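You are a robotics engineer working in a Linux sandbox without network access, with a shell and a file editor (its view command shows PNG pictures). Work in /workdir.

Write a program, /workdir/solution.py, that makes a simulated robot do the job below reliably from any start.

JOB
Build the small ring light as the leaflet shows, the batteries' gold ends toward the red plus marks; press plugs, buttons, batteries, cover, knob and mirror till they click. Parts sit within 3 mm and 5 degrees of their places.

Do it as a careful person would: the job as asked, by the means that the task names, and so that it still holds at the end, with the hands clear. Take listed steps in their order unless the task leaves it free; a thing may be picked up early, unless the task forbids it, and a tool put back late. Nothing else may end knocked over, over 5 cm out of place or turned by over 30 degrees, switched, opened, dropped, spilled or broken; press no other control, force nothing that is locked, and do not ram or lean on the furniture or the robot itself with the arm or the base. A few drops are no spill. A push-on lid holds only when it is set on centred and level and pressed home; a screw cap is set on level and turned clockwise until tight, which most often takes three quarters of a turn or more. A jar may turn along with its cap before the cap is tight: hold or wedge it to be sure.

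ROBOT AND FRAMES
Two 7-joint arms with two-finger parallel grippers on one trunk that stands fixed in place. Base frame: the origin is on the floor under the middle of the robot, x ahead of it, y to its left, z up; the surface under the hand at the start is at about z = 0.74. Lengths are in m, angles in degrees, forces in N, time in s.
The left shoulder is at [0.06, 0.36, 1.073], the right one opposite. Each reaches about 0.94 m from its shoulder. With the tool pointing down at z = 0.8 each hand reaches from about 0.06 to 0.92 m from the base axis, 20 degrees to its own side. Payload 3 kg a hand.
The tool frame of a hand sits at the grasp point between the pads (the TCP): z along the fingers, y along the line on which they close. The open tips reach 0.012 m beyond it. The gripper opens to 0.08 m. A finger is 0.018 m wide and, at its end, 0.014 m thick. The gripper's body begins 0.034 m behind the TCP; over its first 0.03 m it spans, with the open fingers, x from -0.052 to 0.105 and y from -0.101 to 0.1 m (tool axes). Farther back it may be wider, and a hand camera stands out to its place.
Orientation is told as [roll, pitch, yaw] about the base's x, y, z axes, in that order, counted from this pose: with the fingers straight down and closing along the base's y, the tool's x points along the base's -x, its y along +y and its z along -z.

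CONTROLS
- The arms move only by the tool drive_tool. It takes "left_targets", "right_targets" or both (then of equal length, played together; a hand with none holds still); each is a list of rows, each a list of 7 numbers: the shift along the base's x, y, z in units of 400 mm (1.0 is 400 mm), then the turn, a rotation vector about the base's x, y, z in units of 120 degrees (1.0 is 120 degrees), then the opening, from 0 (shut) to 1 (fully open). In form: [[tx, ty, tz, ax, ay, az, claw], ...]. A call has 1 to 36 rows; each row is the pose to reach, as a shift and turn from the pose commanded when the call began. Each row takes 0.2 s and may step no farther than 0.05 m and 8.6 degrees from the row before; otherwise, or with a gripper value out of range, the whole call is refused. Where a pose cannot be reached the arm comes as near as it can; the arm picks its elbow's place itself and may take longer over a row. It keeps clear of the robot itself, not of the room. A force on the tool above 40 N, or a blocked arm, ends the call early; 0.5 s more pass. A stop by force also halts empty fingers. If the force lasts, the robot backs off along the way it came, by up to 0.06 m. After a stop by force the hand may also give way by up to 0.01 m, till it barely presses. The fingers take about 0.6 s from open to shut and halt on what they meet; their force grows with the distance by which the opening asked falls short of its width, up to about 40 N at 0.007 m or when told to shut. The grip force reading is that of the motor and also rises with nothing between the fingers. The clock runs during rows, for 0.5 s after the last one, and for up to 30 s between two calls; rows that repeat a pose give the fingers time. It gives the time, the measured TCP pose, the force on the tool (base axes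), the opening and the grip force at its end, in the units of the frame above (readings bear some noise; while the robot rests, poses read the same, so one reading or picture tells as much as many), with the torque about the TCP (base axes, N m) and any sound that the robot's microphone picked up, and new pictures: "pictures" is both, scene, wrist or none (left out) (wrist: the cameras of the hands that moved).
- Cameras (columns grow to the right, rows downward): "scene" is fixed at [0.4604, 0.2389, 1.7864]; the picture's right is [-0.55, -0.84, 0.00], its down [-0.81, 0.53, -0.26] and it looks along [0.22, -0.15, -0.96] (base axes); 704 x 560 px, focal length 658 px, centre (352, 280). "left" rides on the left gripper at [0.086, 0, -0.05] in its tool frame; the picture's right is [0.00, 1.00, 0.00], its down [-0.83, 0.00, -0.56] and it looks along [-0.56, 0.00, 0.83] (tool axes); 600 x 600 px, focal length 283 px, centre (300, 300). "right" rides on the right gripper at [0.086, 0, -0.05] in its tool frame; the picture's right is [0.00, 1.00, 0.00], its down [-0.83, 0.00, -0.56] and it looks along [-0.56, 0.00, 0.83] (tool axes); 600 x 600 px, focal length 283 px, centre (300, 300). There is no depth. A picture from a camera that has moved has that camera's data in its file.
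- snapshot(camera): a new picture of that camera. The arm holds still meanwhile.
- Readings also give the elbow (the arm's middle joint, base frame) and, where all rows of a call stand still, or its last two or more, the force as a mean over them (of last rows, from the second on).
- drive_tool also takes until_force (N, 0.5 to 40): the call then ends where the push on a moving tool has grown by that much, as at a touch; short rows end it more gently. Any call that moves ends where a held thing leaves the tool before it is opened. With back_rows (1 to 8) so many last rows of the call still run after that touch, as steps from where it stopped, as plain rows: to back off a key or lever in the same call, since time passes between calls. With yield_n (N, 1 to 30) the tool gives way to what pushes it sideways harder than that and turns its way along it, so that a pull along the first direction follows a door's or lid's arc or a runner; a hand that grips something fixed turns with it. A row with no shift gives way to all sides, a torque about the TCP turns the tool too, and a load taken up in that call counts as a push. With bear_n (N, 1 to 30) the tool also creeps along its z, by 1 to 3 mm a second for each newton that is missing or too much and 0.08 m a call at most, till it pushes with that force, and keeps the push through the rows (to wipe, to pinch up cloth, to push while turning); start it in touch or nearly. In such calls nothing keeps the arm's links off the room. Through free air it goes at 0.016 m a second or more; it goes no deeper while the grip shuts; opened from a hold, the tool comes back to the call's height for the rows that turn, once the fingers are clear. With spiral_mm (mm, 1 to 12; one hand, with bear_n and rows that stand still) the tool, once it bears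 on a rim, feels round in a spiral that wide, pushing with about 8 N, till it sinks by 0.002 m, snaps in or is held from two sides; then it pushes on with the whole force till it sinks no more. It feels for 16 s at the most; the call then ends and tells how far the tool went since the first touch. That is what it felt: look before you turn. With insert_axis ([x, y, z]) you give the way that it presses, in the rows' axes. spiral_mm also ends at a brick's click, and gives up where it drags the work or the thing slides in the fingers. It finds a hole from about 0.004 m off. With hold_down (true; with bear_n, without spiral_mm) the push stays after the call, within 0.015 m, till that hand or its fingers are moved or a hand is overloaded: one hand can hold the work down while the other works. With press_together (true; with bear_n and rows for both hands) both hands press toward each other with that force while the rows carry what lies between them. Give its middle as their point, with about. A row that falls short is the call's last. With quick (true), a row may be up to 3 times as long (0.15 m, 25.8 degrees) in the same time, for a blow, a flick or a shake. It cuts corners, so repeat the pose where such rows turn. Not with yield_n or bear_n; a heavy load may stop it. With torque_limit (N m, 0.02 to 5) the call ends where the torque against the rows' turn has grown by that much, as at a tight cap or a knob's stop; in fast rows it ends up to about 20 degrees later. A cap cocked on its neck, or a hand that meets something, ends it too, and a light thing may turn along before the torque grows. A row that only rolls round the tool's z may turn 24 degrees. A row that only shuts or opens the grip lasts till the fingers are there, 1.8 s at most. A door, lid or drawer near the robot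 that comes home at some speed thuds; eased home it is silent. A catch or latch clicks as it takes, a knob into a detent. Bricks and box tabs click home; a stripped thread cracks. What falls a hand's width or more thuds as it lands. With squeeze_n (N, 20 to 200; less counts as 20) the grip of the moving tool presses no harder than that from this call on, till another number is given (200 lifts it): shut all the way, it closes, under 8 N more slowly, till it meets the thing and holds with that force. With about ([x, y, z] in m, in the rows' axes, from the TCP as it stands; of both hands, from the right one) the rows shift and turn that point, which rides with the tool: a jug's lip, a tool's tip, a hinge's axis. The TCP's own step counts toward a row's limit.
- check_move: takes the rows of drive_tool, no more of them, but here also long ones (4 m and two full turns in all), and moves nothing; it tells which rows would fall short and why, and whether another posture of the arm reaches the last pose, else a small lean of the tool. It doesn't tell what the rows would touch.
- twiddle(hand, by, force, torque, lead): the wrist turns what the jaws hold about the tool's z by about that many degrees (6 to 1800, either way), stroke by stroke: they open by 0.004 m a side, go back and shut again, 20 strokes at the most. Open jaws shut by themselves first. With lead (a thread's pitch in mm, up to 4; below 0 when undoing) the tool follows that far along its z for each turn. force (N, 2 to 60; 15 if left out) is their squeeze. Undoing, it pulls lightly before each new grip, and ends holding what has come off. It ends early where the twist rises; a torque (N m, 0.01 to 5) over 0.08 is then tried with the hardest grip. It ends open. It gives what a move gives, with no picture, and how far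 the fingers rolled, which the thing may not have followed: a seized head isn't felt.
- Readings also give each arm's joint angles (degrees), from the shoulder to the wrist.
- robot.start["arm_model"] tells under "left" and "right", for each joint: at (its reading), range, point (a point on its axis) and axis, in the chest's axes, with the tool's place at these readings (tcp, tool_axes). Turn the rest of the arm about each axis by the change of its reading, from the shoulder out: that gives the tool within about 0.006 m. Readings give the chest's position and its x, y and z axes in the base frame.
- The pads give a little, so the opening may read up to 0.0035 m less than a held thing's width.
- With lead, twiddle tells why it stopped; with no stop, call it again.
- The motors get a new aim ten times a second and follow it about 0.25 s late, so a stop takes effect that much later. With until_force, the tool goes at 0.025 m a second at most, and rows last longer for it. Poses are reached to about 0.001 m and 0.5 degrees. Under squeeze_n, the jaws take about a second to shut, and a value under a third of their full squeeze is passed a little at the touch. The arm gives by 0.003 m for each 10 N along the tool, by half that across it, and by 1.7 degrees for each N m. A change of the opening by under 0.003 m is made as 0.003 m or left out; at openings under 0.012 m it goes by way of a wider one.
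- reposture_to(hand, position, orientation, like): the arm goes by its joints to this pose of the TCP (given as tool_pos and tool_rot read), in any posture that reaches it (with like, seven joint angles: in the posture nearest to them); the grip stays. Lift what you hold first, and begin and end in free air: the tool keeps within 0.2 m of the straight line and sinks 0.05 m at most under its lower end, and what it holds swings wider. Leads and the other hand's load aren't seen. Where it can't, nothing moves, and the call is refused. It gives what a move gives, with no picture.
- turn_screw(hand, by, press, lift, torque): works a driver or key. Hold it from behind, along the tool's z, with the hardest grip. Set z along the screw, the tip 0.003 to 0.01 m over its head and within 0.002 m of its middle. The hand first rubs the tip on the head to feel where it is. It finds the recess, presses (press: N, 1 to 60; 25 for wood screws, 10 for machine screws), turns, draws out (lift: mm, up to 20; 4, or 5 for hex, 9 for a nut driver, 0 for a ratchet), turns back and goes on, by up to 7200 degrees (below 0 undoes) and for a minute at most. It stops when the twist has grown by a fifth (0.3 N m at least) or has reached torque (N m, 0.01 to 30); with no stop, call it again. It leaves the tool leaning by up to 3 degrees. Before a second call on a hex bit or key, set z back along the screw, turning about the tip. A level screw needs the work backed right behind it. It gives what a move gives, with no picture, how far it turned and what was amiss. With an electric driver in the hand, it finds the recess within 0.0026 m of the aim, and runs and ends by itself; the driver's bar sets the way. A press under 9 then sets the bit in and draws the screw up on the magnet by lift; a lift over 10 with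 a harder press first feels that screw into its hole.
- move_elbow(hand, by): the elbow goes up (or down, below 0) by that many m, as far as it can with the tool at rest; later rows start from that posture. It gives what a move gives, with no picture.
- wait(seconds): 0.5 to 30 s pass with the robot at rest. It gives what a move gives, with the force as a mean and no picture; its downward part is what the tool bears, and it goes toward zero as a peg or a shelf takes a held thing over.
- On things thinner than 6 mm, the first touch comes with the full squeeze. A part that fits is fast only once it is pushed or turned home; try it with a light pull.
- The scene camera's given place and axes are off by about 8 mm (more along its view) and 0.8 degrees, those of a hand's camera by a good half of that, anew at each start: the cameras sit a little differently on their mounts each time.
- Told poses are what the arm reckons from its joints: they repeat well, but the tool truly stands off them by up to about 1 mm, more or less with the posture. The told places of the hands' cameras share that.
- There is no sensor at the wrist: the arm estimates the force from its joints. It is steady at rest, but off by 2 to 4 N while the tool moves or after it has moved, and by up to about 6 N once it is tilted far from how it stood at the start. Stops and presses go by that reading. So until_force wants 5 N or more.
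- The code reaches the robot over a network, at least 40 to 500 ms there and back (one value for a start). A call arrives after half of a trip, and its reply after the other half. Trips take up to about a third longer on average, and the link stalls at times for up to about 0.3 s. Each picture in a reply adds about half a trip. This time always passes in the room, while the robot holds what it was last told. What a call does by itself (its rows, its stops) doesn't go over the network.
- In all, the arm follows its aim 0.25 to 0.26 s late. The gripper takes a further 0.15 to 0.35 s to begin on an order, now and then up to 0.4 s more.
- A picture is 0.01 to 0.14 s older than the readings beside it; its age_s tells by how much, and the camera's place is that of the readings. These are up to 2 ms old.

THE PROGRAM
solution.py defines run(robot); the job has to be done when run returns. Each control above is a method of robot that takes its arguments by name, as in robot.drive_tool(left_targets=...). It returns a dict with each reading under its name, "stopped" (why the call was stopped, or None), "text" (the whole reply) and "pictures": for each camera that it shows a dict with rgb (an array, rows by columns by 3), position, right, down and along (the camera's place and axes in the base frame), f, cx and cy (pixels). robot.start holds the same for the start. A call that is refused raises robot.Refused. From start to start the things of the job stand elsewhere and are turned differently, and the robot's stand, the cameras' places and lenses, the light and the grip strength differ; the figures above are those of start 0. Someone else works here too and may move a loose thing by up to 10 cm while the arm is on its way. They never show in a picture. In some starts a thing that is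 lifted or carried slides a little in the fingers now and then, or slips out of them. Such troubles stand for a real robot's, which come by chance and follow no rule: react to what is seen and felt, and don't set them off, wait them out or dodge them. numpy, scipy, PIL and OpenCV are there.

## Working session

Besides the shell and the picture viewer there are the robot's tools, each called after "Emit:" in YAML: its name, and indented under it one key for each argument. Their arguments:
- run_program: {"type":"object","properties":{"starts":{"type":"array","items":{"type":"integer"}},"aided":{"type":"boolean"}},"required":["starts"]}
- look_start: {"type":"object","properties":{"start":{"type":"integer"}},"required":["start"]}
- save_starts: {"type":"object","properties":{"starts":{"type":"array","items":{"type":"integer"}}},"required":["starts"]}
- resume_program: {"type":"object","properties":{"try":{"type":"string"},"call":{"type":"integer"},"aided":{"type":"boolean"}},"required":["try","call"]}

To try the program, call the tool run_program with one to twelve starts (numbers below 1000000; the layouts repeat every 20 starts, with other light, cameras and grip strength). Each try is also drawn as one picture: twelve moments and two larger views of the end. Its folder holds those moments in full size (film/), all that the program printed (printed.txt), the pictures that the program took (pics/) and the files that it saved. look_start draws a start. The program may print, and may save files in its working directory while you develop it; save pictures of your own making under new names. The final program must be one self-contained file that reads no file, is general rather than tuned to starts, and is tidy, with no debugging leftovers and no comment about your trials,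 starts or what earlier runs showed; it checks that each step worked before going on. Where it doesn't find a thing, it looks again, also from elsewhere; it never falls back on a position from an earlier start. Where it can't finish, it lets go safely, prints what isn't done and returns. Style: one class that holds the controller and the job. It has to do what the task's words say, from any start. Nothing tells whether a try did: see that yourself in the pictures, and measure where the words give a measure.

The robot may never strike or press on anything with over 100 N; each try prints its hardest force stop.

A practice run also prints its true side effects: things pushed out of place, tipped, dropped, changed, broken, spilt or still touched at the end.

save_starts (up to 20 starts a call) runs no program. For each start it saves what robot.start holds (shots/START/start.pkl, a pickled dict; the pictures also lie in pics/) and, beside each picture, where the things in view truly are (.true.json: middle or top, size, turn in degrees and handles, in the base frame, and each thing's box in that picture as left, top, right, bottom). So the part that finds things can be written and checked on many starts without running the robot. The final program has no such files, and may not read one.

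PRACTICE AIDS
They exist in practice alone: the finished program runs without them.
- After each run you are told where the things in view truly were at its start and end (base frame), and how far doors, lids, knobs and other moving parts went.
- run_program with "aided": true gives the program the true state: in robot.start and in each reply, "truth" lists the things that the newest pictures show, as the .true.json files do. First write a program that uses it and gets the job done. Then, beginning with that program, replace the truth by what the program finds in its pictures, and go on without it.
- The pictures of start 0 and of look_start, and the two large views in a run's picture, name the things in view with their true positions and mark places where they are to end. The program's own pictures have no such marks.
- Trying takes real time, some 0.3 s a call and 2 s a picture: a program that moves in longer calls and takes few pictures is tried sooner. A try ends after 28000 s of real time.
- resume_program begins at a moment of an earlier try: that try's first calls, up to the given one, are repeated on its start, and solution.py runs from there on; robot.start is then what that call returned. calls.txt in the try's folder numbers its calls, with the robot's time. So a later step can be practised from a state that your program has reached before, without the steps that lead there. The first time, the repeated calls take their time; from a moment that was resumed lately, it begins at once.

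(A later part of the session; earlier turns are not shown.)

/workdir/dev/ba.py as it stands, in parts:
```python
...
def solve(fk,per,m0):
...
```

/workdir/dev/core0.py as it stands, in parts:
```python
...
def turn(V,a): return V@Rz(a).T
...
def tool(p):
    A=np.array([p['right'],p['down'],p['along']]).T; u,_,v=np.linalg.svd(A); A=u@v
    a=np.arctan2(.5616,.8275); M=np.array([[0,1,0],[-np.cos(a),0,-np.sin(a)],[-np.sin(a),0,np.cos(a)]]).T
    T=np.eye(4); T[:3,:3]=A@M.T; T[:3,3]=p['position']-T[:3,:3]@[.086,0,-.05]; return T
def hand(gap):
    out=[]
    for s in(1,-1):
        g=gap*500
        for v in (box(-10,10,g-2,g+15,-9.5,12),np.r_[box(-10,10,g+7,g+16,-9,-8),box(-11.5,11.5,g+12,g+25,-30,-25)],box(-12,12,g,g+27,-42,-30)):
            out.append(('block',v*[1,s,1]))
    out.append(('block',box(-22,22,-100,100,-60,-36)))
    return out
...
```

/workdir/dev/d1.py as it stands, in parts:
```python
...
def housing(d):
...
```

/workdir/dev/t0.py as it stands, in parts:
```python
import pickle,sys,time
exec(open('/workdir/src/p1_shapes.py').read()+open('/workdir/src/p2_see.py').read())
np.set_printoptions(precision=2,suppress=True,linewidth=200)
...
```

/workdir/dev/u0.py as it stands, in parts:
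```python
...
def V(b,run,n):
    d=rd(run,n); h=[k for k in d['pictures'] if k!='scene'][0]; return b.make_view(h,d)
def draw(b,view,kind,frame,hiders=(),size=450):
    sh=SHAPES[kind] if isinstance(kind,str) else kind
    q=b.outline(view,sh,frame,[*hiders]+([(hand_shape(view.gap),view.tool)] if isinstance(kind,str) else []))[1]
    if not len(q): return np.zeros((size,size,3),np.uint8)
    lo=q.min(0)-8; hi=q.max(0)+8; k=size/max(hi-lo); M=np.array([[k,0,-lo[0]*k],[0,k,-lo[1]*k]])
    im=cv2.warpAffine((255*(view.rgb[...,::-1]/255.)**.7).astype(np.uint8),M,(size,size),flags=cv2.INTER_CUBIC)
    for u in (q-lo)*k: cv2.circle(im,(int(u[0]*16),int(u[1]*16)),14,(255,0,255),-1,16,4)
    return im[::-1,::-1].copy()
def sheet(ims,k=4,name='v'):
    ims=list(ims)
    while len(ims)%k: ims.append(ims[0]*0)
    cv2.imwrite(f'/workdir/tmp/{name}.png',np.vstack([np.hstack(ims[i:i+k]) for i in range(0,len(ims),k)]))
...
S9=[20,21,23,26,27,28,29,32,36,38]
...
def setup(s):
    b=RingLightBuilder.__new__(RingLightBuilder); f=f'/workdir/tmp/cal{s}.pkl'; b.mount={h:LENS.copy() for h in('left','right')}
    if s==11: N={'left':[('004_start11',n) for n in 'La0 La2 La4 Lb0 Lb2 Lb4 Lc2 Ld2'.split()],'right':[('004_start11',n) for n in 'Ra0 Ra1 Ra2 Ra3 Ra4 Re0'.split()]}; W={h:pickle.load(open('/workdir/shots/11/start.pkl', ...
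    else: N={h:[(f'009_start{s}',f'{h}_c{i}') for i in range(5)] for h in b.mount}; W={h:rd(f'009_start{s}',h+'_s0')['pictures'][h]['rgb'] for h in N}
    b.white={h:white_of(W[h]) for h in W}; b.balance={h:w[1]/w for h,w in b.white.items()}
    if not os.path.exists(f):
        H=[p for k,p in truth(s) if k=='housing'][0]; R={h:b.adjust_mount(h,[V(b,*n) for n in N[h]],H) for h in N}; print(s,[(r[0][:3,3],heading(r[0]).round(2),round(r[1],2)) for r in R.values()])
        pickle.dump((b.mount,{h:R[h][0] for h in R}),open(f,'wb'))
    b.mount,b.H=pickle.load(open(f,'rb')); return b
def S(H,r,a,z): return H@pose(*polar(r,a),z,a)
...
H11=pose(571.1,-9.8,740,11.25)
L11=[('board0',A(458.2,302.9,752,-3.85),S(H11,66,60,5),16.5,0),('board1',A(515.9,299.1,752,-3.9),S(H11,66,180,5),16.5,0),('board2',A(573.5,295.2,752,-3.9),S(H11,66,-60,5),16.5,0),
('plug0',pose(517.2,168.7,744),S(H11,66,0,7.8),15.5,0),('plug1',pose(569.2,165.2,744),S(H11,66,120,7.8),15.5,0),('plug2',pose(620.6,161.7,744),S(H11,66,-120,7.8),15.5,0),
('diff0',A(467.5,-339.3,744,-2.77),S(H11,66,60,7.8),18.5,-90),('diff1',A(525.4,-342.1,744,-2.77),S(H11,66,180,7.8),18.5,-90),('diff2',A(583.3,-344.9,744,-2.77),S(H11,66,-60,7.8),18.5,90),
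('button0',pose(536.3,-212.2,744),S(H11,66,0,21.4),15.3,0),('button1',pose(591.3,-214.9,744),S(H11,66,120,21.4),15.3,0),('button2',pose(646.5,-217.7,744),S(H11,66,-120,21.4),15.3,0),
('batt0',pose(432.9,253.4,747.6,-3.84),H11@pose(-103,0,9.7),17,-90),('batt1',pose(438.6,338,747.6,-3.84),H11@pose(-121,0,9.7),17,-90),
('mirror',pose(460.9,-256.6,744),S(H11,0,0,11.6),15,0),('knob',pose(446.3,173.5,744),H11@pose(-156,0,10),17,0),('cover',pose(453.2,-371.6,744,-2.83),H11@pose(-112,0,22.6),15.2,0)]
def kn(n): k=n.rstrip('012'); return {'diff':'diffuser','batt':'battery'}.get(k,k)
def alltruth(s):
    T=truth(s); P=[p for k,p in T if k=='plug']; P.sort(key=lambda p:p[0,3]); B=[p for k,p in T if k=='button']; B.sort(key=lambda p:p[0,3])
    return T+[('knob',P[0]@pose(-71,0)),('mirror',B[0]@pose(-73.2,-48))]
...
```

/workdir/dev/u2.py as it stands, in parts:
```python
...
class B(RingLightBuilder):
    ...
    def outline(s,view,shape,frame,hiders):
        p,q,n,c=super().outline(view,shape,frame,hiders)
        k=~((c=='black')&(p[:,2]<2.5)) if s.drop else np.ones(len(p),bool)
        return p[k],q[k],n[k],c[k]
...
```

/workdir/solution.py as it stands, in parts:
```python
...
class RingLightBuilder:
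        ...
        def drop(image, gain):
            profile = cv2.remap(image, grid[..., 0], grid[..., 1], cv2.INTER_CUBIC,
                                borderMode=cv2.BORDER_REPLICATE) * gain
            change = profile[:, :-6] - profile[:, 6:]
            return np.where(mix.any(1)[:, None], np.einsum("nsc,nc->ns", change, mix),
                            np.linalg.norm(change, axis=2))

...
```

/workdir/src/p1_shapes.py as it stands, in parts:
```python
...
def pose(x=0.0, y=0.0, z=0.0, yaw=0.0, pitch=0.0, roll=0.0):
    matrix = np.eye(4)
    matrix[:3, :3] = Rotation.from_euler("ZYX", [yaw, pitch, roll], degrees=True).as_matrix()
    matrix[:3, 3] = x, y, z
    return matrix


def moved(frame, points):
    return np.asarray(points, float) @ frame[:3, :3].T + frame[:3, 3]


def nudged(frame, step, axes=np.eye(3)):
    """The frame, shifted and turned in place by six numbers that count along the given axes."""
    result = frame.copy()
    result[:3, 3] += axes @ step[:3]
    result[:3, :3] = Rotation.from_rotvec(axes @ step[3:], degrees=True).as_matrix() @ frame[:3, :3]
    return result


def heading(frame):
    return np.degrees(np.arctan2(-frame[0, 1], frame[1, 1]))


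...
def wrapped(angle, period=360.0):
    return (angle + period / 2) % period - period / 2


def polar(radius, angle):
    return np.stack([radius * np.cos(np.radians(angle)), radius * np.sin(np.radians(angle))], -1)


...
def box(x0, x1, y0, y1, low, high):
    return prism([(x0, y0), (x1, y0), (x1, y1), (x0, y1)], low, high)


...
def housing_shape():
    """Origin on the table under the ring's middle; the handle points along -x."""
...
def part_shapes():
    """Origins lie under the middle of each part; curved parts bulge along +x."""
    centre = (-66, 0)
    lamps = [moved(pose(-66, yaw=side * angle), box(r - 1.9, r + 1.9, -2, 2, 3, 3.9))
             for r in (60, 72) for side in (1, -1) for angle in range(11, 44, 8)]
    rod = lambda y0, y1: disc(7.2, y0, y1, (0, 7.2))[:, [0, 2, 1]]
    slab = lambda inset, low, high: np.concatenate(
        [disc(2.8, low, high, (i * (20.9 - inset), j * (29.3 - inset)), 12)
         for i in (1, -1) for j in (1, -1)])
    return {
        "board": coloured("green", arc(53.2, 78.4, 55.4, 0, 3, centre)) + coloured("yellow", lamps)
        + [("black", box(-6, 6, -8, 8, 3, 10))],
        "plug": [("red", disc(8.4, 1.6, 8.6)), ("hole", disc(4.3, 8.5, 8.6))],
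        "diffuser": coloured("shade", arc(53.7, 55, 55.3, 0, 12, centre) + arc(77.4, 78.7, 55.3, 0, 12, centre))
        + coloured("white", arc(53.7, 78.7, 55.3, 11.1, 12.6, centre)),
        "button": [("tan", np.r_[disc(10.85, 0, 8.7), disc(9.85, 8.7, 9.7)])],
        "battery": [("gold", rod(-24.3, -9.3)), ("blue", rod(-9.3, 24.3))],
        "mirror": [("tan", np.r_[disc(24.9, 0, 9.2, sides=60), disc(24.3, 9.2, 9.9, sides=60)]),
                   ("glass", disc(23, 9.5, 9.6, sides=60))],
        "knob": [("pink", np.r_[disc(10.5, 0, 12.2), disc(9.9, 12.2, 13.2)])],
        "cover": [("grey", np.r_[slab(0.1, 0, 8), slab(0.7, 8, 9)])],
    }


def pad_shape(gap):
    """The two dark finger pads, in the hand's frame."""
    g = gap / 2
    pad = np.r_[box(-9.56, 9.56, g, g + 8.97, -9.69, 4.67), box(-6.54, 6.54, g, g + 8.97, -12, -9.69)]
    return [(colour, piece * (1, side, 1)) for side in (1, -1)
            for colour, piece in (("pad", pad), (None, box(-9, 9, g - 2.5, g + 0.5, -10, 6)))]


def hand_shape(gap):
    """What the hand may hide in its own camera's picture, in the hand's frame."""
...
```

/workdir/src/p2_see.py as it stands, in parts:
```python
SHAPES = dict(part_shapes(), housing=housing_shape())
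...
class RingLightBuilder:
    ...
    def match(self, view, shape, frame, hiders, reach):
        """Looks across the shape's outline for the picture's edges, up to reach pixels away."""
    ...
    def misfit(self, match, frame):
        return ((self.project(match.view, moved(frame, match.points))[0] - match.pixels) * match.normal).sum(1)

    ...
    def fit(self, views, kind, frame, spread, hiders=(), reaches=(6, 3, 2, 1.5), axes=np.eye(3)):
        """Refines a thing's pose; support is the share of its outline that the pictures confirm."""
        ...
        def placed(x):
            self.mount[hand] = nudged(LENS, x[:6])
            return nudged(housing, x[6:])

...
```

View /workdir/tmp/v.png

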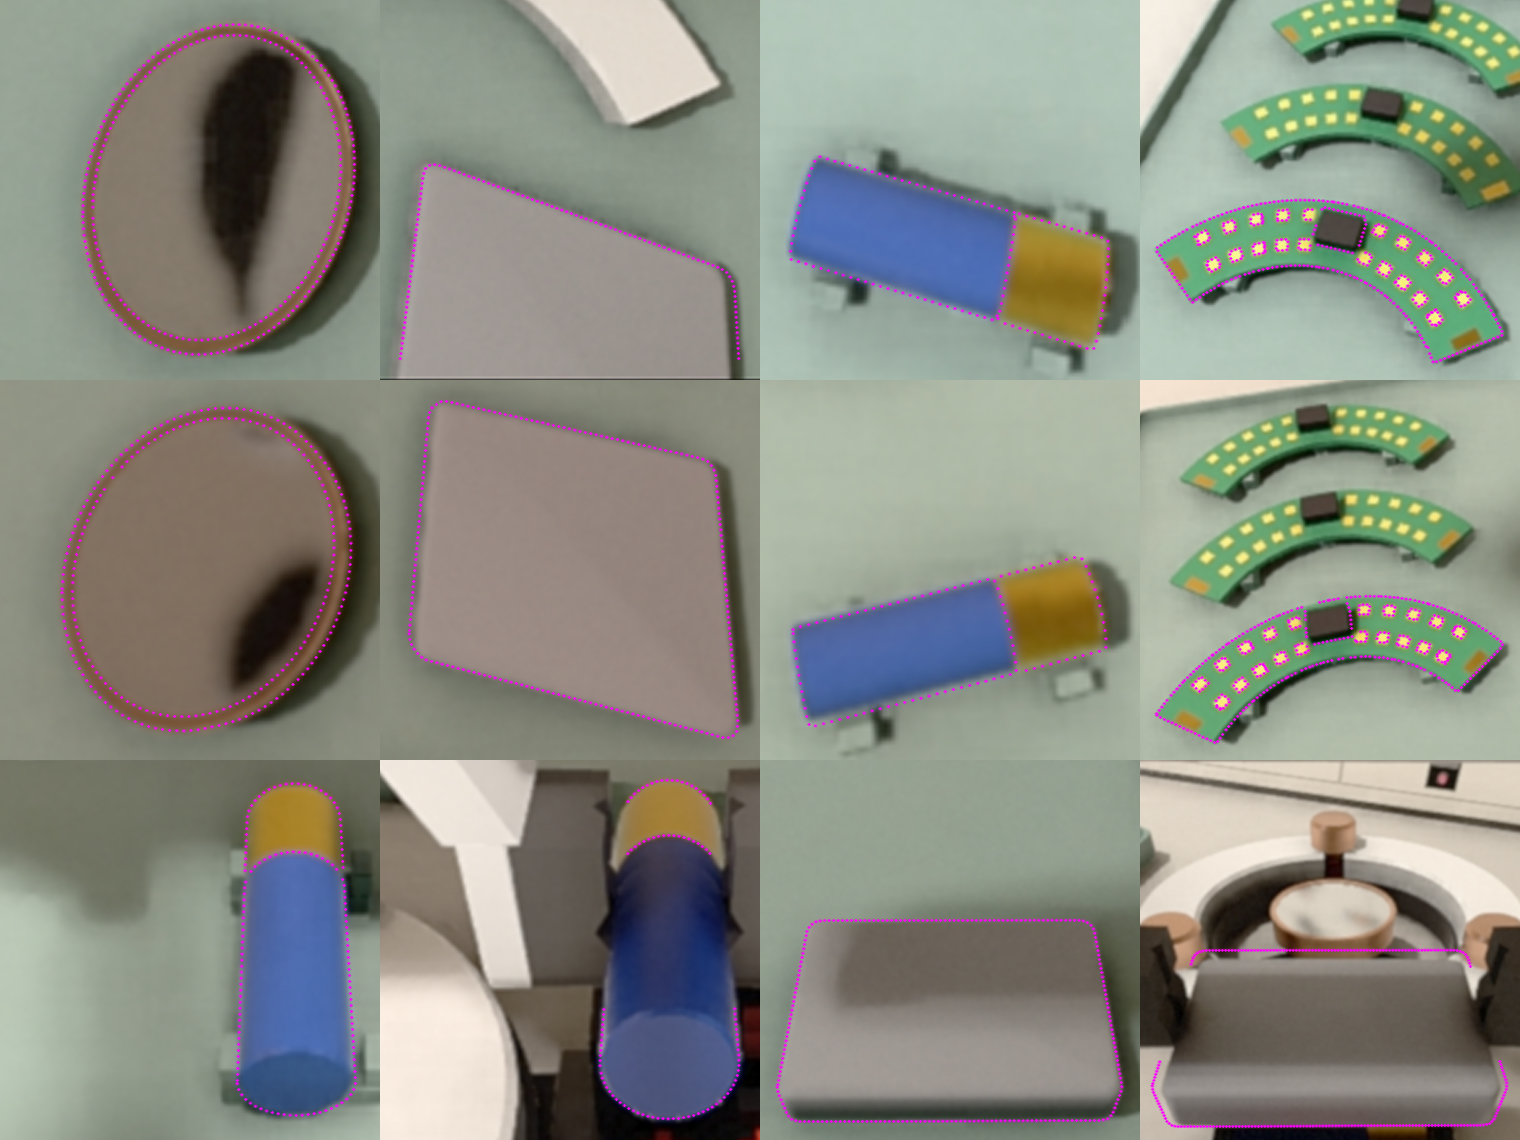

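```bash
cd /workdir/dev; cat > u6.py <<'E'
exec(open('u0.py').read())
b=setup(11); placed=[]; ims=[]
for i,(n,P,Q,g,ga) in enumerate(L11):
    k=kn(n); run='007_start11' if i<7 else '008_start11'; ys=2 if k in('board','diffuser','battery','cover') else 0
    print(n.ljust(8),end=' ')
    for j in '12':
        v=V(b,run,n+'_'+j); r=b.fit([v],k,v.tool@pose(0,0,-g-.4,-ga),np.array([3,1,3,0,3,ys]),axes=v.tool[:3,:3],reaches=(10,6,3,2,1.5)); print(r.step[[0,1,2,4,5]],round(r.support,2),r.seen,end=' | ')
        if j=='1':
            h=b.fit([v],'housing',H11,np.array([5,5,.5,0,0,3]),placed+[(SHAPES[k],r.pose)]); print('H',h.step[[0,1,2,5]],round(h.support,2),h.seen,end=' | ')
        if k=='cover': ims.append(draw(b,v,k,r.pose))
    print(); placed.append((SHAPES[k],Q))
sheet(ims,2)
E
python u6.py; grep -A12 "cover grip" ../runs/008_start11/printed.txt | cut -c1-90
```

```text
board0   [ 0.24 -0.02 -0.08 -0.84 -0.05] 0.47 812 | H [-0.27 -0.09 -0.02  0.09] 0.85 777 | [ 0.34 -0.01  0.14 -2.65 -0.11] 0.49 820 | 
board1   [ 0.59 -0.03 -0.26 -0.01 -0.06] 0.64 814 | H [-0.32  0.24 -0.03  0.12] 0.84 745 | [ 0.57 -0.01 -0.41  0.88 -0.38] 0.46 804 | 
board2   [ 0.11  0.17 -0.14  0.11 -0.96] 0.75 819 | H [-0.26 -0.13 -0.1   0.11] 0.81 772 | [ 0.12 -0.01 -0.25  0.35 -0.16] 0.54 817 | 
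plug0    [-0.89 -0.04  0.78  1.04  0.  ] 0.82 80 | H [ 0.09 -0.13 -0.14  0.14] 0.86 752 | [-0.5   0.1   0.9   0.12 -0.  ] 0.26 80 | 
plug1    [-0.93  0.    0.72  0.77  0.  ] 0.99 81 | H [-0.57  0.03 -0.07 -0.22] 0.89 489 | [ 0.68 -0.01 -0.2   0.44 -0.  ] 0.55 80 | 
plug2    [-1.38 -0.04  0.78  1.54 -0.  ] 0.78 81 | H [-0.68 -0.38 -0.09 -0.15] 0.89 417 | [ 0.34 -0.21 -0.25  0.82 -0.  ] 0.39 79 | 
diff0    [-0.18  0.83 -0.17 -0.46  0.67] 0.65 401 | H [-0.45 -0.57  0.63  0.27] 0.96 393 | [ 0.16  0.78 -0.67 -0.64  1.04] 0.83 404 | 
diff1    [-0.3   0.6   0.45  0.41 -0.37] 0.71 405 | H [-0.1  -0.09  0.47  0.11] 0.84 518 | [ 0.54  0.4  -0.99 -0.72  0.34] 0.69 398 | 
diff2    [-0.6  -0.77 -0.55  0.26 -0.34] 0.67 409 | H [-0.36 -0.33  0.3   0.15] 0.76 242 | [-0.03 -0.49 -1.24 -0.39 -0.75] 0.71 408 | 
button0  [-0.33 -0.04  0.67 -0.34  0.  ] 1.0 60 | H [ 0.27 -0.51  0.35  1.13] 0.56 311 | [-0.04 -0.    0.51 -0.46  0.  ] 0.98 60 | 
button1  [ 0.3   0.06  0.85 -0.41  0.  ] 1.0 58 | H [ 0.05 -0.16  0.49  0.36] 0.84 420 | [ 0.31  0.02  0.86 -0.36  0.  ] 0.93 58 | 
button2  [-0.   -0.04  0.94 -0.24  0.  ] 1.0 58 | H [ 0.65  0.98  0.32 -0.25] 0.86 391 | [ 0.21 -0.09  0.8  -0.26  0.  ] 0.9 58 | 
batt0    [ 0.18  0.01  0.63  0.61 -0.09] 0.99 100 | H [ 1.02  0.49  0.02 -0.2 ] 0.96 369 | [0.79 0.02 1.17 0.34 0.02] 0.4 96 | 
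batt1    [-0.19 -0.01  0.1   0.49 -0.03] 0.97 101 | H [ 0.75 -0.26 -0.11  0.3 ] 0.92 318 | [ 0.92  0.   -0.32  0.79  0.03] 0.74 100 | 
mirror   [ 1.59 -0.03  0.37  0.03  0.  ] 0.85 305 | H [ 0.58 -0.23  0.14  0.12] 0.81 548 | [ 1.01 -0.01  2.48  0.    0.  ] 0.88 304 | 
knob     [-0.17  0.01  0.85 -1.35  0.  ] 1.0 65 | H [ 0.23  0.29 -0.05  0.26] 0.83 214 | [-0.26  0.04  1.04 -0.86  0.  ] 0.95 65 | 
cover    [ 1.21 -0.03 -3.27  1.21  0.11] 0.95 231 | H [ 0.03 -0.04  0.56 -0.17] 0.94 197 | [ 1.16 -0.06 -2.91  0.87  0.05] 0.91 231 | 
cover grip t 568.3 z 0.7592 cmd 0.759 F [-1.2, -1.0, 0.1] gap 0.0634  {}
cover over t 573.3 z 0.7834 cmd 0.783 F [0.0, -0.7, 0.4] gap 0.0632  {}
    t 574.5 z 0.7822 cmd 0.782 F [-0.2, 0.0, 0.3] gap 0.0632  {}
    t 575.8 z 0.7812 cmd 0.781 F [0.3, -1.2, 0.0] gap 0.0632  {}
    t 577.0 z 0.7802 cmd 0.78 F [0.3, -1.7, 0.5] gap 0.0632  {}
    t 578.3 z 0.7797 cmd 0.779 F [-0.1, -1.8, 2.9] gap 0.0632  {}
    t 579.5 z 0.7796 cmd 0.778 F [-0.2, -1.9, 3.8] gap 0.0632  {}
    t 580.8 z 0.7791 cmd 0.777 F [-1.0, -2.4, 5.9] gap 0.0632  {}
    t 582.0 z 0.779 cmd 0.776 F [-2.2, -3.3, 8.7] gap 0.0632  {}
    t 583.2 z 0.7789 cmd 0.775 F [-2.9, -3.9, 11.4] gap 0.0632  {}
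    t 584.5 z 0.7788 cmd 0.774 F [-3.7, -4.7, 13.8] gap 0.0632  {}
    t 585.7 z 0.7788 cmd 0.773 F [-3.7, -4.6, 13.8] gap 0.0632  {}
    t 587.0 z 0.7778 cmd 0.772 F [-5.9, -3.1, 14.8] gap 0.0632  {'heard': 'snap'}
```

```bash
cd /workdir/dev; cat > u7.py <<'E'
exec(open('u0.py').read())
b=setup(11); placed=[]; ims=[]
for i,(n,P,Q,g,ga) in enumerate(L11):
    k=kn(n); run='007_start11' if i<7 else '008_start11'; ys=2 if k in('board','diffuser','battery','cover') else 0
    v=V(b,run,n+('p' if n=='batt1' else '')+'_3'); hid=[(SHAPES['housing'][i:i+1],H11) for i in range(-9,0)] if k in('battery','plug') else []
    r=b.fit([v],k,Q,np.array([2,2,3,0,0,ys]),hid,reaches=(10,6,3,2,1.5)); print(n,r.step[[0,1,2,5]],'z',(r.pose[2,3]-b.H[v.hand][2,3]).round(1),round(r.support,2),r.seen)
    if n in('board1','plug1','diff1','button1','batt1','mirror','knob','cover'): ims.append(draw(b,v,k,r.pose,hid,size=380))
sheet(ims,4)
E
python u7.py
```

```text
board0 [ 0.73  0.41 -0.34 -0.19] z 4.6 0.59 787
board1 [-1.03 -0.03 -0.55 -0.27] z 4.4 0.63 779
board2 [ 0.75 -0.44 -0.39 -0.1 ] z 4.5 0.73 791Traceback (most recent call last):
  File "/workdir/dev/u7.py", line 6, in <module>
    r=b.fit([v],k,Q,np.array([2,2,3,0,0,ys]),hid,reaches=(10,6,3,2,1.5)); print(n,r.step[[0,1,2,5]],'z',(r.pose[2,3]-b.H[v.hand][2,3]).round(1),round(r.support,2),r.seen)
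  File "<string>", line 263, in fit
  File "<string>", line 217, in match
  File "<string>", line 191, in outline
ValueError: need at least one array to concatenate
```

View /workdir/tmp/v.png

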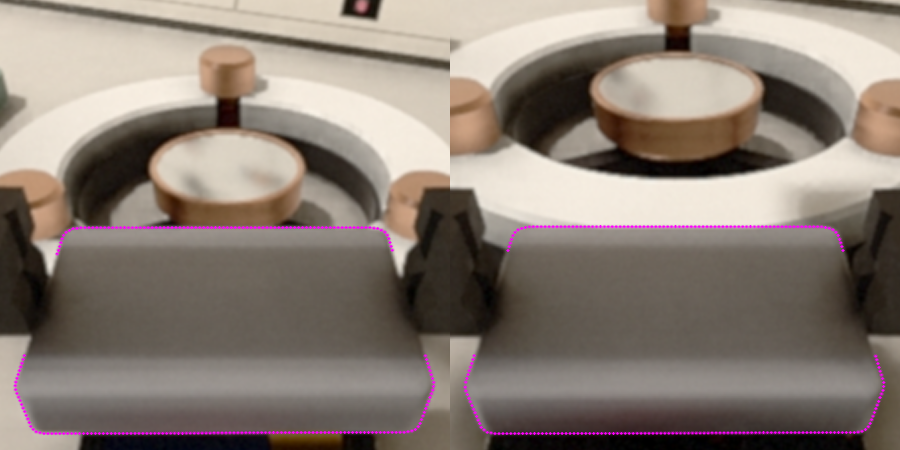

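```bash
cd /workdir/dev; sed -i "s/\[(SHAPES\['housing'\]\[i:i+1\],H11) for i in range(-9,0)\]/[(SHAPES['housing'][-9:-3] if k=='battery' else SHAPES['housing'][-3:],H11)]/" u7.py; python u7.py
```

```text
board0 [ 0.73  0.41 -0.34 -0.19] z 4.6 0.59 787
board1 [-1.03 -0.03 -0.55 -0.27] z 4.4 0.63 779
board2 [ 0.75 -0.44 -0.39 -0.1 ] z 4.5 0.73 791
plug0 [ 0.05 -0.35 -0.34  0.  ] z 7.4 0.57 54
plug1 [-0.37 -0.6  -0.75  0.  ] z 7.0 0.83 58
plug2 [-0.02  0.02 -0.81 -0.  ] z 6.9 0.55 55
diff0 [-0.38  0.5  -0.59  0.33] z 6.7 0.7 409
diff1 [-1.12  0.2  -0.65 -0.33] z 6.7 0.77 408
diff2 [-0.03 -0.77 -0.83 -0.62] z 6.5 0.78 408
button0 [-0.57  0.29  0.36 -0.  ] z 21.3 0.91 87
button1 [0.46 0.66 0.05 0.  ] z 21.0 0.92 87
button2 [ 0.41  0.69 -0.23  0.  ] z 20.7 0.94 87
batt0 [0.59 0.12 0.2  0.13] z 9.8 0.97 33
batt1 [ 0.47  0.09 -0.06 -0.23] z 9.5 0.72 43
mirror [ 0.11 -0.18  0.65  0.  ] z 11.7 0.93 309
knob [-0.39  0.25  0.09 -0.  ] z 10.0 0.98 91
cover [ 0.53  0.59 -3.39  0.04] z 18.7 0.83 247
```

View /workdir/tmp/v.png

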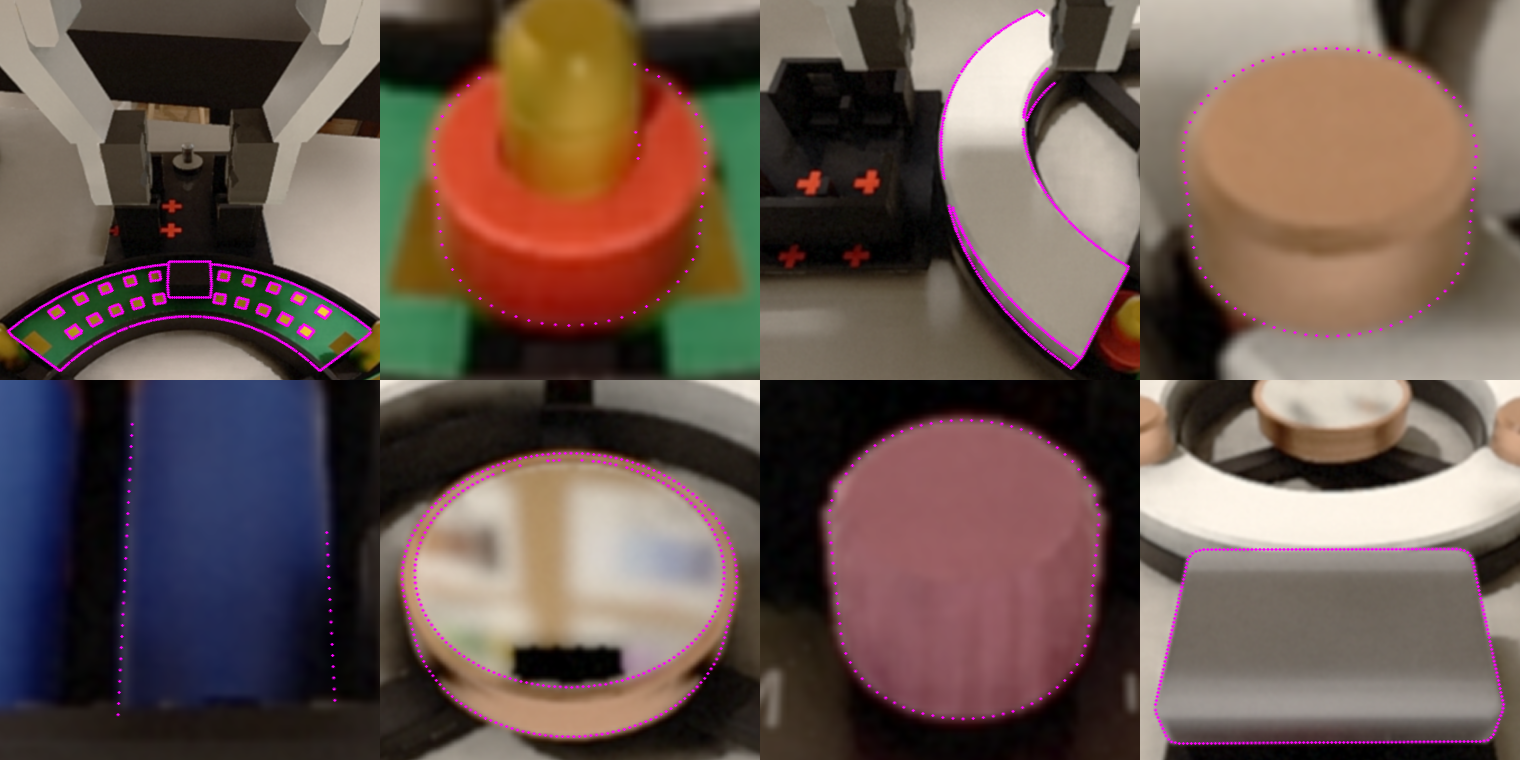

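```bash
cd /workdir/dev; cat > u8.py <<'E'
exec(open('u0.py').read())
b=setup(11)
full=SHAPES['board']
def lamps(a,c,z0,z1): return [('yellow',moved(pose(-66, yaw=side * angle), box(r - a, r + a, -c, c, z0, z1))) for r in (60, 72) for side in (1, -1) for angle in range(11, 44, 8)]
base=[p for p in full if p[0]!='yellow']
for name,sh in (('now',full),('none',base),('1.6',base[:-1]+lamps(1.6,1.7,3,3.9)+base[-1:]),('top',base[:-1]+lamps(1.9,2,3.8,3.9)+base[-1:]),('top1.7',base[:-1]+lamps(1.7,1.8,3.6,3.9)+base[-1:])):
  SHAPES['board']=sh; print(name)
  for j in '013':
    o=[]
    for i,(n,P,Q,g,ga) in enumerate(L11[:3]):
        v=V(b,'007_start11',n+'_'+j); F={'0':P@pose(z=-.4),'1':v.tool@pose(0,0,-g-.4),'3':Q}[j]
        r=b.fit([v],'board',F,np.array([3,3,1,0,0,2]),reaches=(10,6,3,2,1.5)); m=b.match(v,sh,r.pose,[(hand_shape(v.gap),v.tool)],1.5); e=b.misfit(m,r.pose)
        o.append(f'{r.step[:3]} {r.support:.2f} '+' '.join(f'{c[0]}{np.median(e[m.colours==c]):.2f}/{np.median(abs(e[m.colours==c])):.2f}' for c in np.unique(m.colours)))
    print('  ',j,' | '.join(o))
E
python u8.py
```

```text
now
   0 [-0.25 -0.03  0.03] 0.82 b0.31/0.39 g-0.22/0.31 y0.05/0.18 | [-0.07 -0.56  0.04] 0.82 b0.30/0.31 g-0.16/0.26 y0.06/0.17 | [ 0.22 -0.51  0.3 ] 0.81 b0.12/0.20 g-0.20/0.32 y0.06/0.19
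   1 [ 0.09  0.18 -0.36] 0.48 b-1.81/1.81 g0.35/0.61 y0.07/0.47 | [-0.57 -0.08 -0.26] 0.66 b0.04/0.06 g-0.21/0.45 y-0.15/0.33 | [ 0.21  0.01 -0.15] 0.76 b-0.16/0.16 g-0.09/0.39 y-0.09/0.48
   3 [ 0.74  0.41 -0.34] 0.59 b0.19/0.21 g0.51/0.52 y0.13/0.24 | [-1.03 -0.03 -0.54] 0.62 b0.84/0.84 g0.33/0.35 y0.08/0.24 | [ 0.75 -0.43 -0.39] 0.74 b-0.00/0.18 g0.17/0.19 y0.10/0.22
none
   0 [-0.27 -0.06 -0.02] 0.79 b0.27/0.29 g-0.22/0.29 | [-0.05 -0.59 -0.07] 0.80 b0.32/0.34 g-0.21/0.26 | [ 0.23 -0.59  0.19] 0.71 b0.22/0.23 g-0.21/0.27
   1 [ 0.59  1.76 -1.23] 0.46 b-1.77/1.77 g0.22/0.58 | [-0.71 -0.48 -0.55] 0.69 b-0.50/0.50 g-0.15/0.47 | [ 0.54  0.09 -0.18] 0.81 b-0.31/0.31 g-0.06/0.33
   3 [0.97 1.9  0.73] 0.23 b0.00/0.74 g0.06/0.64 | [-1.4  -0.1  -1.03] 0.40 b0.52/0.69 g0.06/0.21 | [ 0.89 -0.67 -0.67] 0.55 b-0.05/0.13 g0.01/0.16
1.6
   0 [-0.3  -0.02  0.14] 0.80 b0.28/0.45 g-0.13/0.32 y-0.59/0.59 | [-0.06 -0.61  0.08] 0.80 b0.27/0.42 g-0.10/0.29 y-0.56/0.56 | [ 0.17 -0.61  0.4 ] 0.75 b0.04/0.11 g-0.15/0.37 y-0.47/0.48
   1 [ 0.13  0.41 -0.41] 0.37 b-1.61/1.61 g0.33/0.71 y-0.57/1.01 | [-0.58 -0.1  -0.05] 0.53 b0.71/0.71 g-0.23/0.56 y-0.65/0.89 | [ 0.45  0.07 -0.15] 0.69 b-0.31/0.31 g-0.03/0.35 y-0.45/0.82
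   3 [ 0.82  0.72 -0.55] 0.50 b0.13/0.18 g0.39/0.46 y-0.31/0.31 | [-1.42 -0.09 -0.83] 0.57 b0.72/0.74 g0.30/0.36 y-0.34/0.36 | [ 0.92 -0.68 -0.62] 0.65 b-0.12/0.22 g0.13/0.18 y-0.40/0.40
top
   0 [-0.3  -0.03 -0.03] 0.88 b0.22/0.24 g-0.22/0.27 y-0.21/0.22 | [-0.13 -0.55 -0.03] 0.88 b0.29/0.30 g-0.20/0.27 y-0.22/0.22 | [ 0.14 -0.5   0.26] 0.83 b0.29/0.32 g-0.17/0.27 y-0.23/0.23
   1 [ 0.07  0.18 -0.48] 0.46 b-2.24/2.24 g0.50/0.70 y-0.32/0.52 | [-0.51 -0.08 -0.22] 0.70 b0.07/0.10 g-0.20/0.47 y-0.16/0.20 | [ 0.14 -0.02 -0.23] 0.76 b0.08/0.16 g-0.12/0.49 y-0.22/0.22
   3 [ 0.73  0.39 -0.56] 0.60 b0.22/0.25 g0.25/0.34 y-0.20/0.21 | [-0.96 -0.03 -0.65] 0.64 b0.82/0.82 g0.16/0.24 y-0.22/0.24 | [ 0.71 -0.38 -0.45] 0.73 b0.18/0.29 g-0.02/0.17 y-0.22/0.23
top1.7
   0 [-0.39 -0.01  0.09] 0.85 b0.27/0.27 g-0.17/0.25 y-0.51/0.51 | [-0.16 -0.55  0.04] 0.87 b0.29/0.33 g-0.15/0.23 y-0.56/0.56 | [ 0.02 -0.5   0.4 ] 0.79 b0.26/0.28 g-0.16/0.24 y-0.54/0.54
   1 [ 0.11  0.35 -0.49] 0.38 b-1.99/1.99 g0.32/0.65 y-0.73/0.91 | [-0.58 -0.23 -0.22] 0.65 b0.22/0.22 g-0.31/0.52 y-0.37/0.38 | [ 0.35  0.01 -0.19] 0.70 b-0.18/0.18 g-0.10/0.49 y-0.50/0.50
   3 [ 0.83  0.62 -0.75] 0.55 b0.15/0.20 g0.12/0.33 y-0.45/0.45 | [-1.2  -0.09 -0.83] 0.59 b0.47/0.47 g0.11/0.23 y-0.49/0.49 | [ 0.84 -0.57 -0.6 ] 0.68 b0.02/0.17 g0.02/0.16 y-0.48/0.48
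```

```bash
cd /workdir; python - <<'E'
s=open('/workdir/src/p1_shapes.py').read()
s=s.replace('box(r - 1.9, r + 1.9, -2, 2, 3, 3.9)','box(r - 2.05, r + 2.05, -2.15, 2.15, 3.8, 3.9)')
open('/workdir/src/p1_shapes.py','w').write(s)
E
cat > src/p2_see.py <<'E'


def facts(rim, period, grip, gap, release, seats, snug=0.0, stand=0.0):
    """rim: the colours of the outline and its lower and upper height. period: the turn after which the
    part looks the same (0 if it is round). grip: the hand's height above the part's underside and its
    turn. gap: the opening that is read while it is held. release: the opening that lets it go. seats:
    its places on the housing. snug: the depth over which it has to be pressed till it clicks. stand:
    the height of its rest on the tray."""
    return Record(colours=rim[0].split(), low=rim[1], high=rim[2], period=period, gap=gap, release=release,
                  grip=pose(z=grip[0], yaw=grip[1]), seats=seats, snug=snug, stand=stand)


def round_the_ring(first, height):
    return [pose(yaw=first + turn) @ pose(66, 0, height) for turn in (0, 120, 240)]


# In the order of the leaflet.
PARTS = {
    "board": facts(("green", 0, 3), 360, (16.5, 0), 15, 22, round_the_ring(60, 4.8), stand=8),
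    "plug": facts(("red", 1.6, 8.6), 0, (15.5, 0), 15.8, 22.5, round_the_ring(0, 7.2), snug=8.5),
    "diffuser": facts(("white", 0, 12.6), 360, (18.5, 90), 24.8, 33, round_the_ring(60, 7.1)),
    "button": facts(("tan", 0, 9), 0, (15.3, 0), 21.1, 29, round_the_ring(0, 20.9), snug=1.5),
    "battery": facts(("gold blue", 4.4, 10), 360, (17, 90), 13.2, 18.5,
                     [pose(-103, 0, 9.6), pose(-121, 0, 9.6)], snug=6, stand=3.7),
    "mirror": facts(("tan", 0, 9.5), 0, (15.2, 0), 49.1, 57, [pose(0, 0, 11.3)], snug=2),
    "knob": facts(("pink", 0, 12.5), 0, (17, 0), 20.2, 28, [pose(-156, 0, 10)], snug=1.5),
    "cover": facts(("grey", 0, 8.5), 180, (14.8, 0), 63.3, 73, [pose(-112, 0, 19)], snug=2.5),
}
THINGS = dict(PARTS, housing=facts(("black", 1, 9), 360, (14.8, 90), 31, 46, []))
SHAPES = dict(part_shapes(), housing=housing_shape())

# For each colour, the mix of red, green and blue that drops when one steps off it.
CONTRAST = {"black": (-1, -1, -1), "pad": (-1, -1, -1), "hole": (-1, -1, -1), "steel": (1, 1, 1),
            "white": (1, 1, 1), "green": (-1, 1, 0), "yellow": (1, 0, 0), "red": (1, -1, 0),
            "pink": (1, -1, 0), "tan": (1, -1, 0), "glass": (-1, 1, 0), "gold": (1, 0, -1),
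            "blue": (-1, 0, 1), "grey": (0, 0, 0), "shade": (0, 0, 0)}

# For each colour, the least and the most of log(red/green), log(blue/green) and log(brightness),
# all against the table top.
TINTS = {"black": ((-2, -2, -6), (2, 2, -1.3)), "green": ((-3, -3, -3), (-0.45, -0.15, 1)),
         "red": ((0.7, -3, -3), (4, 0.05, 1)), "pink": ((0.3, 0.08, -2), (0.95, 0.4, 1)),
         "tan": ((0.1, -0.6, -1.5), (0.5, -0.1, 0.3)), "gold": ((0, -4, -2), (0.6, -0.55, 1)),
         "blue": ((-3, 0.3, -2.5), (0.1, 3, 1)), "grey": ((-0.1, -0.05, -1.3), (0.05, 0.12, 0)),
         "white": ((-0.11, -0.08, -0.9), (0.04, 0.1, 1)), "tray": ((-0.3, -0.1, -1.2), (-0.15, 0.05, 0.3)),
         "table": ((-0.05, -0.08, -1.1), (0.07, 0.06, 0.4))}

# The camera on a hand. A hand's frame is level when its fingers point down; they close along y.
LENS = np.eye(4)
LENS[:3] = [[0, 0.8274, 0.5616, -86], [1, 0, 0, 0], [0, 0.5616, -0.8274, 50]]
GAMMA = 2.2

SIDES = {"left": 1, "right": -1}
SHOULDERS = {hand: np.array([60, 360 * side, 1073]) for hand, side in SIDES.items()}
TABLE = 740
TRAY_FLOOR, TRAY_RIM, TALL = 3.6, 16, 400
CELL = 2
GRID = np.stack(np.mgrid[200:1200:CELL, -800:800:CELL], -1).astype(float)


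def likeness(tint, colour):
    least, most = np.array(TINTS[colour], np.float32)
    excess = np.maximum(np.maximum(least - tint[..., :3], tint[..., :3] - most), 0) / (0.04, 0.04, 0.2)
    return np.exp(-(excess ** 2).sum(-1)).astype(np.float32)


def cells(points):
    index = np.round((points[..., :2] - GRID[0, 0]) / CELL).astype(int)
    return tuple(np.clip(index[..., i], 0, GRID.shape[i] - 1) for i in (0, 1))


def stamp(chart, points, value):
    """Fills the convex hull of some points on a chart of the table."""
    cv2.fillConvexPoly(chart, cv2.convexHull(np.transpose(cells(points)[::-1]).astype(np.int32)), value)


def grown(mask, margin):
    """A mask on the chart, widened by a margin, or narrowed by a negative one."""
    if margin < 0:
        return ~grown(~mask, -margin)
    return cv2.distanceTransform((~mask).astype(np.uint8), cv2.DIST_L2, 5) * CELL <= margin


class RingLightBuilder:

    # ---------------------------------------------------------------- matching shapes to pictures

    def make_view(self, hand, reply):
        picture = reply["pictures"][hand]
        u, _, v = np.linalg.svd(np.transpose([picture["right"], picture["down"], picture["along"]]))
        tool = np.eye(4)
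        tool[:3, :3] = u @ v @ LENS[:3, :3].T
        tool[:3, 3] = np.multiply(reply[hand + "_tool_pos"], 1000)
        rgb = np.asarray(picture["rgb"], np.float32)
        return Record(hand=hand, tool=tool, gap=reply[hand + "_finger_gap"] * 1000, f=picture["f"],
                      centre=np.array([picture["cx"], picture["cy"]]) - 0.5,
                      rgb=cv2.GaussianBlur(rgb, (0, 0), 0.6),
                      light=cv2.GaussianBlur((rgb / 255) ** GAMMA, (0, 0), 0.6))

    def project(self, view, points):
        """Pixels and depths of points."""
        camera = view.tool @ self.mount[view.hand]
        local = (points - camera[:3, 3]) @ camera[:3, :3]
        depth = local[..., 2]
        return local[..., :2] / np.maximum(depth, 1)[..., None] * view.f + view.centre, depth

E
sed -n '/    def outline/,$p' old/src0/p2_see.py | python -c "
import sys
s=sys.stdin.read()
s=s.replace('''        return points[keep], spot[keep], normal[keep], np.array(colours)[label[keep] - 1]
''','''        colours = np.array(colours)[label - 1]
        keep &= (colours != \"black\") | (points[:, 2] > 2.5)  # lower edges blend into their own shadow
        return points[keep], spot[keep], normal[keep], colours[keep]
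''')
s=s.replace('        def drop(image, gain):','        balance = self.white[view.hand][1] / self.white[view.hand]\n\n        def drop(image, gain):').replace('self.balance[view.hand]','balance')
s+='''
    def adjust_mount(self, hand, views, housing):
        \"\"\"Finds how a camera sits on its hand from pictures of the housing and the finger pads.\"\"\"
        spread, numbers = np.array([8, 8, 8, 1, 1, 1, 20, 20, 2, 1e-3, 1e-3, 5]), np.zeros(12)

        def placed(x):
            self.mount[hand] = nudged(LENS, x[:6])
            return nudged(housing, x[6:])

        def errors(x):
            frame = placed(x)
            return np.concatenate([self.misfit(m, frame) for m in matches]
                                  + [self.misfit(m, m.view.tool) for m in pads])

        for reach in (20, 14, 9, 6, 4, 3, 2, 1.5):
            frame = placed(numbers)
            matches = [self.match(v, SHAPES[\"housing\"], frame, [(hand_shape(v.gap), v.tool)], reach) for v in views]
            pads = [self.match(v, pad_shape(v.gap), v.tool, [], reach) for v in views if reach < 7]
            numbers = self.solve(errors, numbers, spread, reach / 3)
        frame = placed(numbers)
        return frame, min(np.sum(abs(self.misfit(m, frame)) < 0.9) / max(m.expected, 20) for m in matches)
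'''
print(s,end='')" >> src/p2_see.py
cat > src/p3_find.py <<'E'

    # ---------------------------------------------------------------- searching pictures

    def take_white(self, view):
        """Takes the colour of the table top, the brightest of the wide plain surfaces, as white."""
        rgb = view.rgb[::4, ::4].reshape(-1, 3) + 1
        red, blue = np.log(rgb[:, [0, 2]] / rgb[:, [1]]).T
        plain = rgb[(abs(red - 0.08) < 0.12) & (abs(blue + 0.1) < 0.1)]
        self.white[view.hand] = np.median(plain[plain[:, 1] >= np.median(plain[:, 1])], 0)

    def tints(self, view):
        """Returns a function that reads the tint and the roughness of the picture at points in the room."""
        level = np.log((view.rgb + 4) / (self.white[view.hand] + 4)).astype(np.float32)
        rough = np.hypot(*np.gradient(cv2.GaussianBlur(level[..., 1], (0, 0), 0.8)))
        image = np.dstack([level[..., 0] - level[..., 1], level[..., 2] - level[..., 1], level.max(2), rough])
        for _, piece in hand_shape(view.gap):
            hull = cv2.convexHull(self.project(view, moved(view.tool, piece))[0].astype(np.int32))
            cv2.fillConvexPoly(image, hull, (9, 9, 9, 9))

        def read(spots, height):
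            points = np.dstack([spots, np.broadcast_to(height, spots.shape[:2])])
            return cv2.remap(image, self.project(view, points)[0].astype(np.float32), None, cv2.INTER_LINEAR,
                             borderValue=(9, 9, 9, 9))
        return read

    def rim_of(self, kind):
        """Some points on the outline of a thing seen from above, with their directions and colours."""
        view = Record(hand="above", tool=pose(z=1e4), f=2e4, centre=np.array([400, 400]), rgb=np.empty((800, 800)))
        points, _, normal, colours = self.outline(view, SHAPES[kind], np.eye(4), [])
        chosen = np.flatnonzero(np.isin(colours, THINGS[kind].colours))
        chosen = chosen[np.linspace(0, len(chosen) - 1, 64).astype(int)]
        return points[chosen], np.degrees(np.arctan2(-normal[chosen, 1], normal[chosen, 0])), colours[chosen]

    def guesses(self, view, kind, around, radius):
        """Yields the poses within a square round a point at which a thing's outline shows, best first."""
        thing, (points, directions, colours), read = THINGS[kind], self.rim_of(kind), self.tints(view)
        half, margin = int(radius / CELL), int(np.linalg.norm(points[:, :2], axis=1).max() / CELL) + 2
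        span = slice(-half - margin, half + margin + 1)
        spots = around[:2] + CELL * np.stack(np.mgrid[span, span], -1)
        camera = (view.tool @ self.mount[view.hand])[:3, 3]
        away = spots - camera[:2]
        aside = np.clip(np.hypot(np.linalg.norm(away, axis=2), camera[2] - around[2]) / 150, 1.5, 4)[..., None]
        evidence = {}
        for sector in range(16):
            normal = polar(1, sector * 22.5)
            height = around[2] + np.where(away @ normal > 0, thing.high, thing.low)
            inner, outer = read(spots - aside * normal, height), read(spots + aside * normal, height)
            contrast = np.clip(np.linalg.norm((inner - outer)[..., :3] * (2, 2, 1), axis=2) / 0.2 - 0.2, 0, 1)
            for colour in thing.colours:
                edges = likeness(inner, colour) * contrast * (outer[..., 3] < 1)
                evidence[colour, sector] = cv2.dilate(edges.astype(np.float32), np.ones((3, 3))) + edges / 4
        size = 2 * half + 1
        best, best_yaw = np.zeros((2, size, size), np.float32)
        for yaw in range(0, max(thing.period, 1), 5):
            shifts = np.round(moved(pose(yaw=yaw), points)[:, :2] / CELL).astype(int) + margin
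            sectors = np.round((directions + yaw) / 22.5).astype(int) % 16
            score = np.zeros_like(best)
            for (i, j), sector, colour in zip(shifts, sectors, colours):
                score += evidence[colour, sector][i:i + size, j:j + size]
            best_yaw[score > best] = yaw
            best = np.maximum(best, score)
        for _ in range(8):
            i, j = np.unravel_index(np.argmax(best), best.shape)
            if best[i, j] < 0.62 * len(points):
                return
            yield pose(*spots[i + margin, j + margin], around[2], best_yaw[i, j]), best[i, j] / len(points)
            cv2.circle(best, (int(j), int(i)), 7, 0, -1)
E
cd dev; sed -i "s/b.mount,b.H=pickle.load(open(f,'rb')); return b/b.mount,b.H=pickle.load(open(f,'rb')); b.mount['above']=pose(roll=180); return b/" u0.py
cat > u9.py <<'E'
exec(open('u0.py').read())
from collections import defaultdict
R=defaultdict(lambda:[[],[],[],[]]); T0=time.time()
for s in S9[int(sys.argv[1])::2]:
    b=setup(s); T=alltruth(s)
    for h in SIDES:
      for n in('s0','s1'):
        v=V(b,f'009_start{s}',f'{h}_{n}')
        for k in THINGS:
            if (n=='s0')!=(k=='housing'): continue
            own=k=='housing' or (k in('board','plug','battery','knob'))==(h=='left')
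            ar=np.r_[v.tool[:2,3]+((250,-100*SIDES[h]) if k=='housing' else (100,0)),743.6+THINGS[k].stand if k!='housing' else 740]
            hit=0
            for F,sc in b.guesses(v,k,ar,300 if k=='housing' else 200):
                ys=4 if THINGS[k].period else 0; r=b.fit([v],k,F,np.array([4,4,1,0,0,ys]),reaches=(4,2.5,1.5))
                ok=[np.hypot(*(r.pose-P)[:2,3]) for kk,P in T if kk==k and np.hypot(*(r.pose-P)[:2,3])<7 and (not ys or abs(wrapped(heading(r.pose)-heading(P),THINGS[k].period))<6)]
                R[k][0 if ok else 1].append((sc,r.support)); hit+=bool(ok)
            if own and hit!=max(len(THINGS[k].seats),1): print(s,h,k,'found',hit)
for k,(a,f,_,_) in R.items():
    a=np.array(a); print(k,len(a),'true min',a.min(0),'med',np.median(a,0),'false',len(f),np.array(sorted(f,key=lambda x:-x[0]*x[1])[:4]).round(2).tolist())
print(time.time()-T0)
E
export OMP_NUM_THREADS=1; python u9.py 0 > ../tmp/a0 & python u9.py 1 > ../tmp/a1; wait; cat ../tmp/a0 ../tmp/a1
```

```text
20 left housing found 4
20 right housing found 0
23 left housing found 2
23 right housing found 2
27 left housing found 2
27 left board found 1
27 right housing found 2
29 left housing found 3
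36 left housing found 3
36 right housing found 2
housing 21 true min [0.71 0.44] med [0.86 0.89] false 48 [[0.79, 0.58], [0.77, 0.41], [0.79, 0.39], [0.79, 0.32]]
board 13 true min [1.05 0.49] med [1.14 0.69] false 27 [[1.2, 0.61], [1.06, 0.65], [1.04, 0.64], [0.97, 0.6]]
plug 15 true min [1.21 0.79] med [1.23 0.84] false 1 [[0.72, 0.25]]
diffuser 15 true min [1.19 0.76] med [1.24 0.86] false 44 [[1.04, 0.8], [1.05, 0.77], [1.02, 0.78], [1.0, 0.78]]
button 15 true min [1.21 0.81] med [1.22 0.87] false 36 [[1.15, 0.36], [1.12, 0.35], [0.88, 0.41], [0.94, 0.37]]
battery 10 true min [1.18 0.41] med [1.2  0.51] false 11 [[0.74, 0.39], [0.75, 0.37], [0.74, 0.36], [0.73, 0.36]]
knob 5 true min [1.22 0.71] med [1.23 0.82] false 0 []
cover 5 true min [1.19 0.47] med [1.25 0.5 ] false 68 [[0.87, 0.53], [0.78, 0.56], [0.77, 0.57], [0.79, 0.54]]
mirror 5 true min [1.04 0.95] med [1.18 0.96] false 0 []
66.59561443328857
26 left housing found 4
26 left board found 2
26 right housing found 0
28 left housing found 2
28 right housing found 2
28 right cover found 0
38 left housing found 2
38 left board found 2
38 right housing found 2
housing 16 true min [0.78 0.4 ] med [1.15 0.87] false 57 [[0.83, 0.45], [0.87, 0.41], [0.87, 0.39], [0.85, 0.32]]
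board 13 true min [1.03 0.62] med [1.17 0.76] false 27 [[1.02, 0.64], [1.06, 0.61], [1.01, 0.63], [1.06, 0.53]]
plug 15 true min [1.19 0.75] med [1.23 0.84] false 3 [[0.62, 0.17], [0.62, 0.17], [0.69, 0.1]]
diffuser 15 true min [1.19 0.81] med [1.23 0.87] false 65 [[1.0, 0.76], [0.99, 0.76], [0.99, 0.76], [0.97, 0.76]]
button 15 true min [1.2  0.81] med [1.22 0.87] false 50 [[1.01, 0.39], [0.92, 0.41], [0.96, 0.38], [1.05, 0.34]]
battery 10 true min [0.65 0.35] med [1.19 0.59] false 11 [[1.19, 0.4], [0.74, 0.38], [0.75, 0.32], [0.74, 0.31]]
knob 5 true min [1.24 0.75] med [1.24 0.89] false 0 []
cover 4 true min [1.24 0.51] med [1.25 0.57] false 76 [[0.8, 0.78], [1.25, 0.46], [0.76, 0.73], [0.84, 0.62]]
mirror 5 true min [0.99 0.89] med [1.03 0.92] false 15 [[0.96, 0.11], [0.82, 0.07], [0.86, 0.06], [0.93, 0.05]]
67.53822064399719
```

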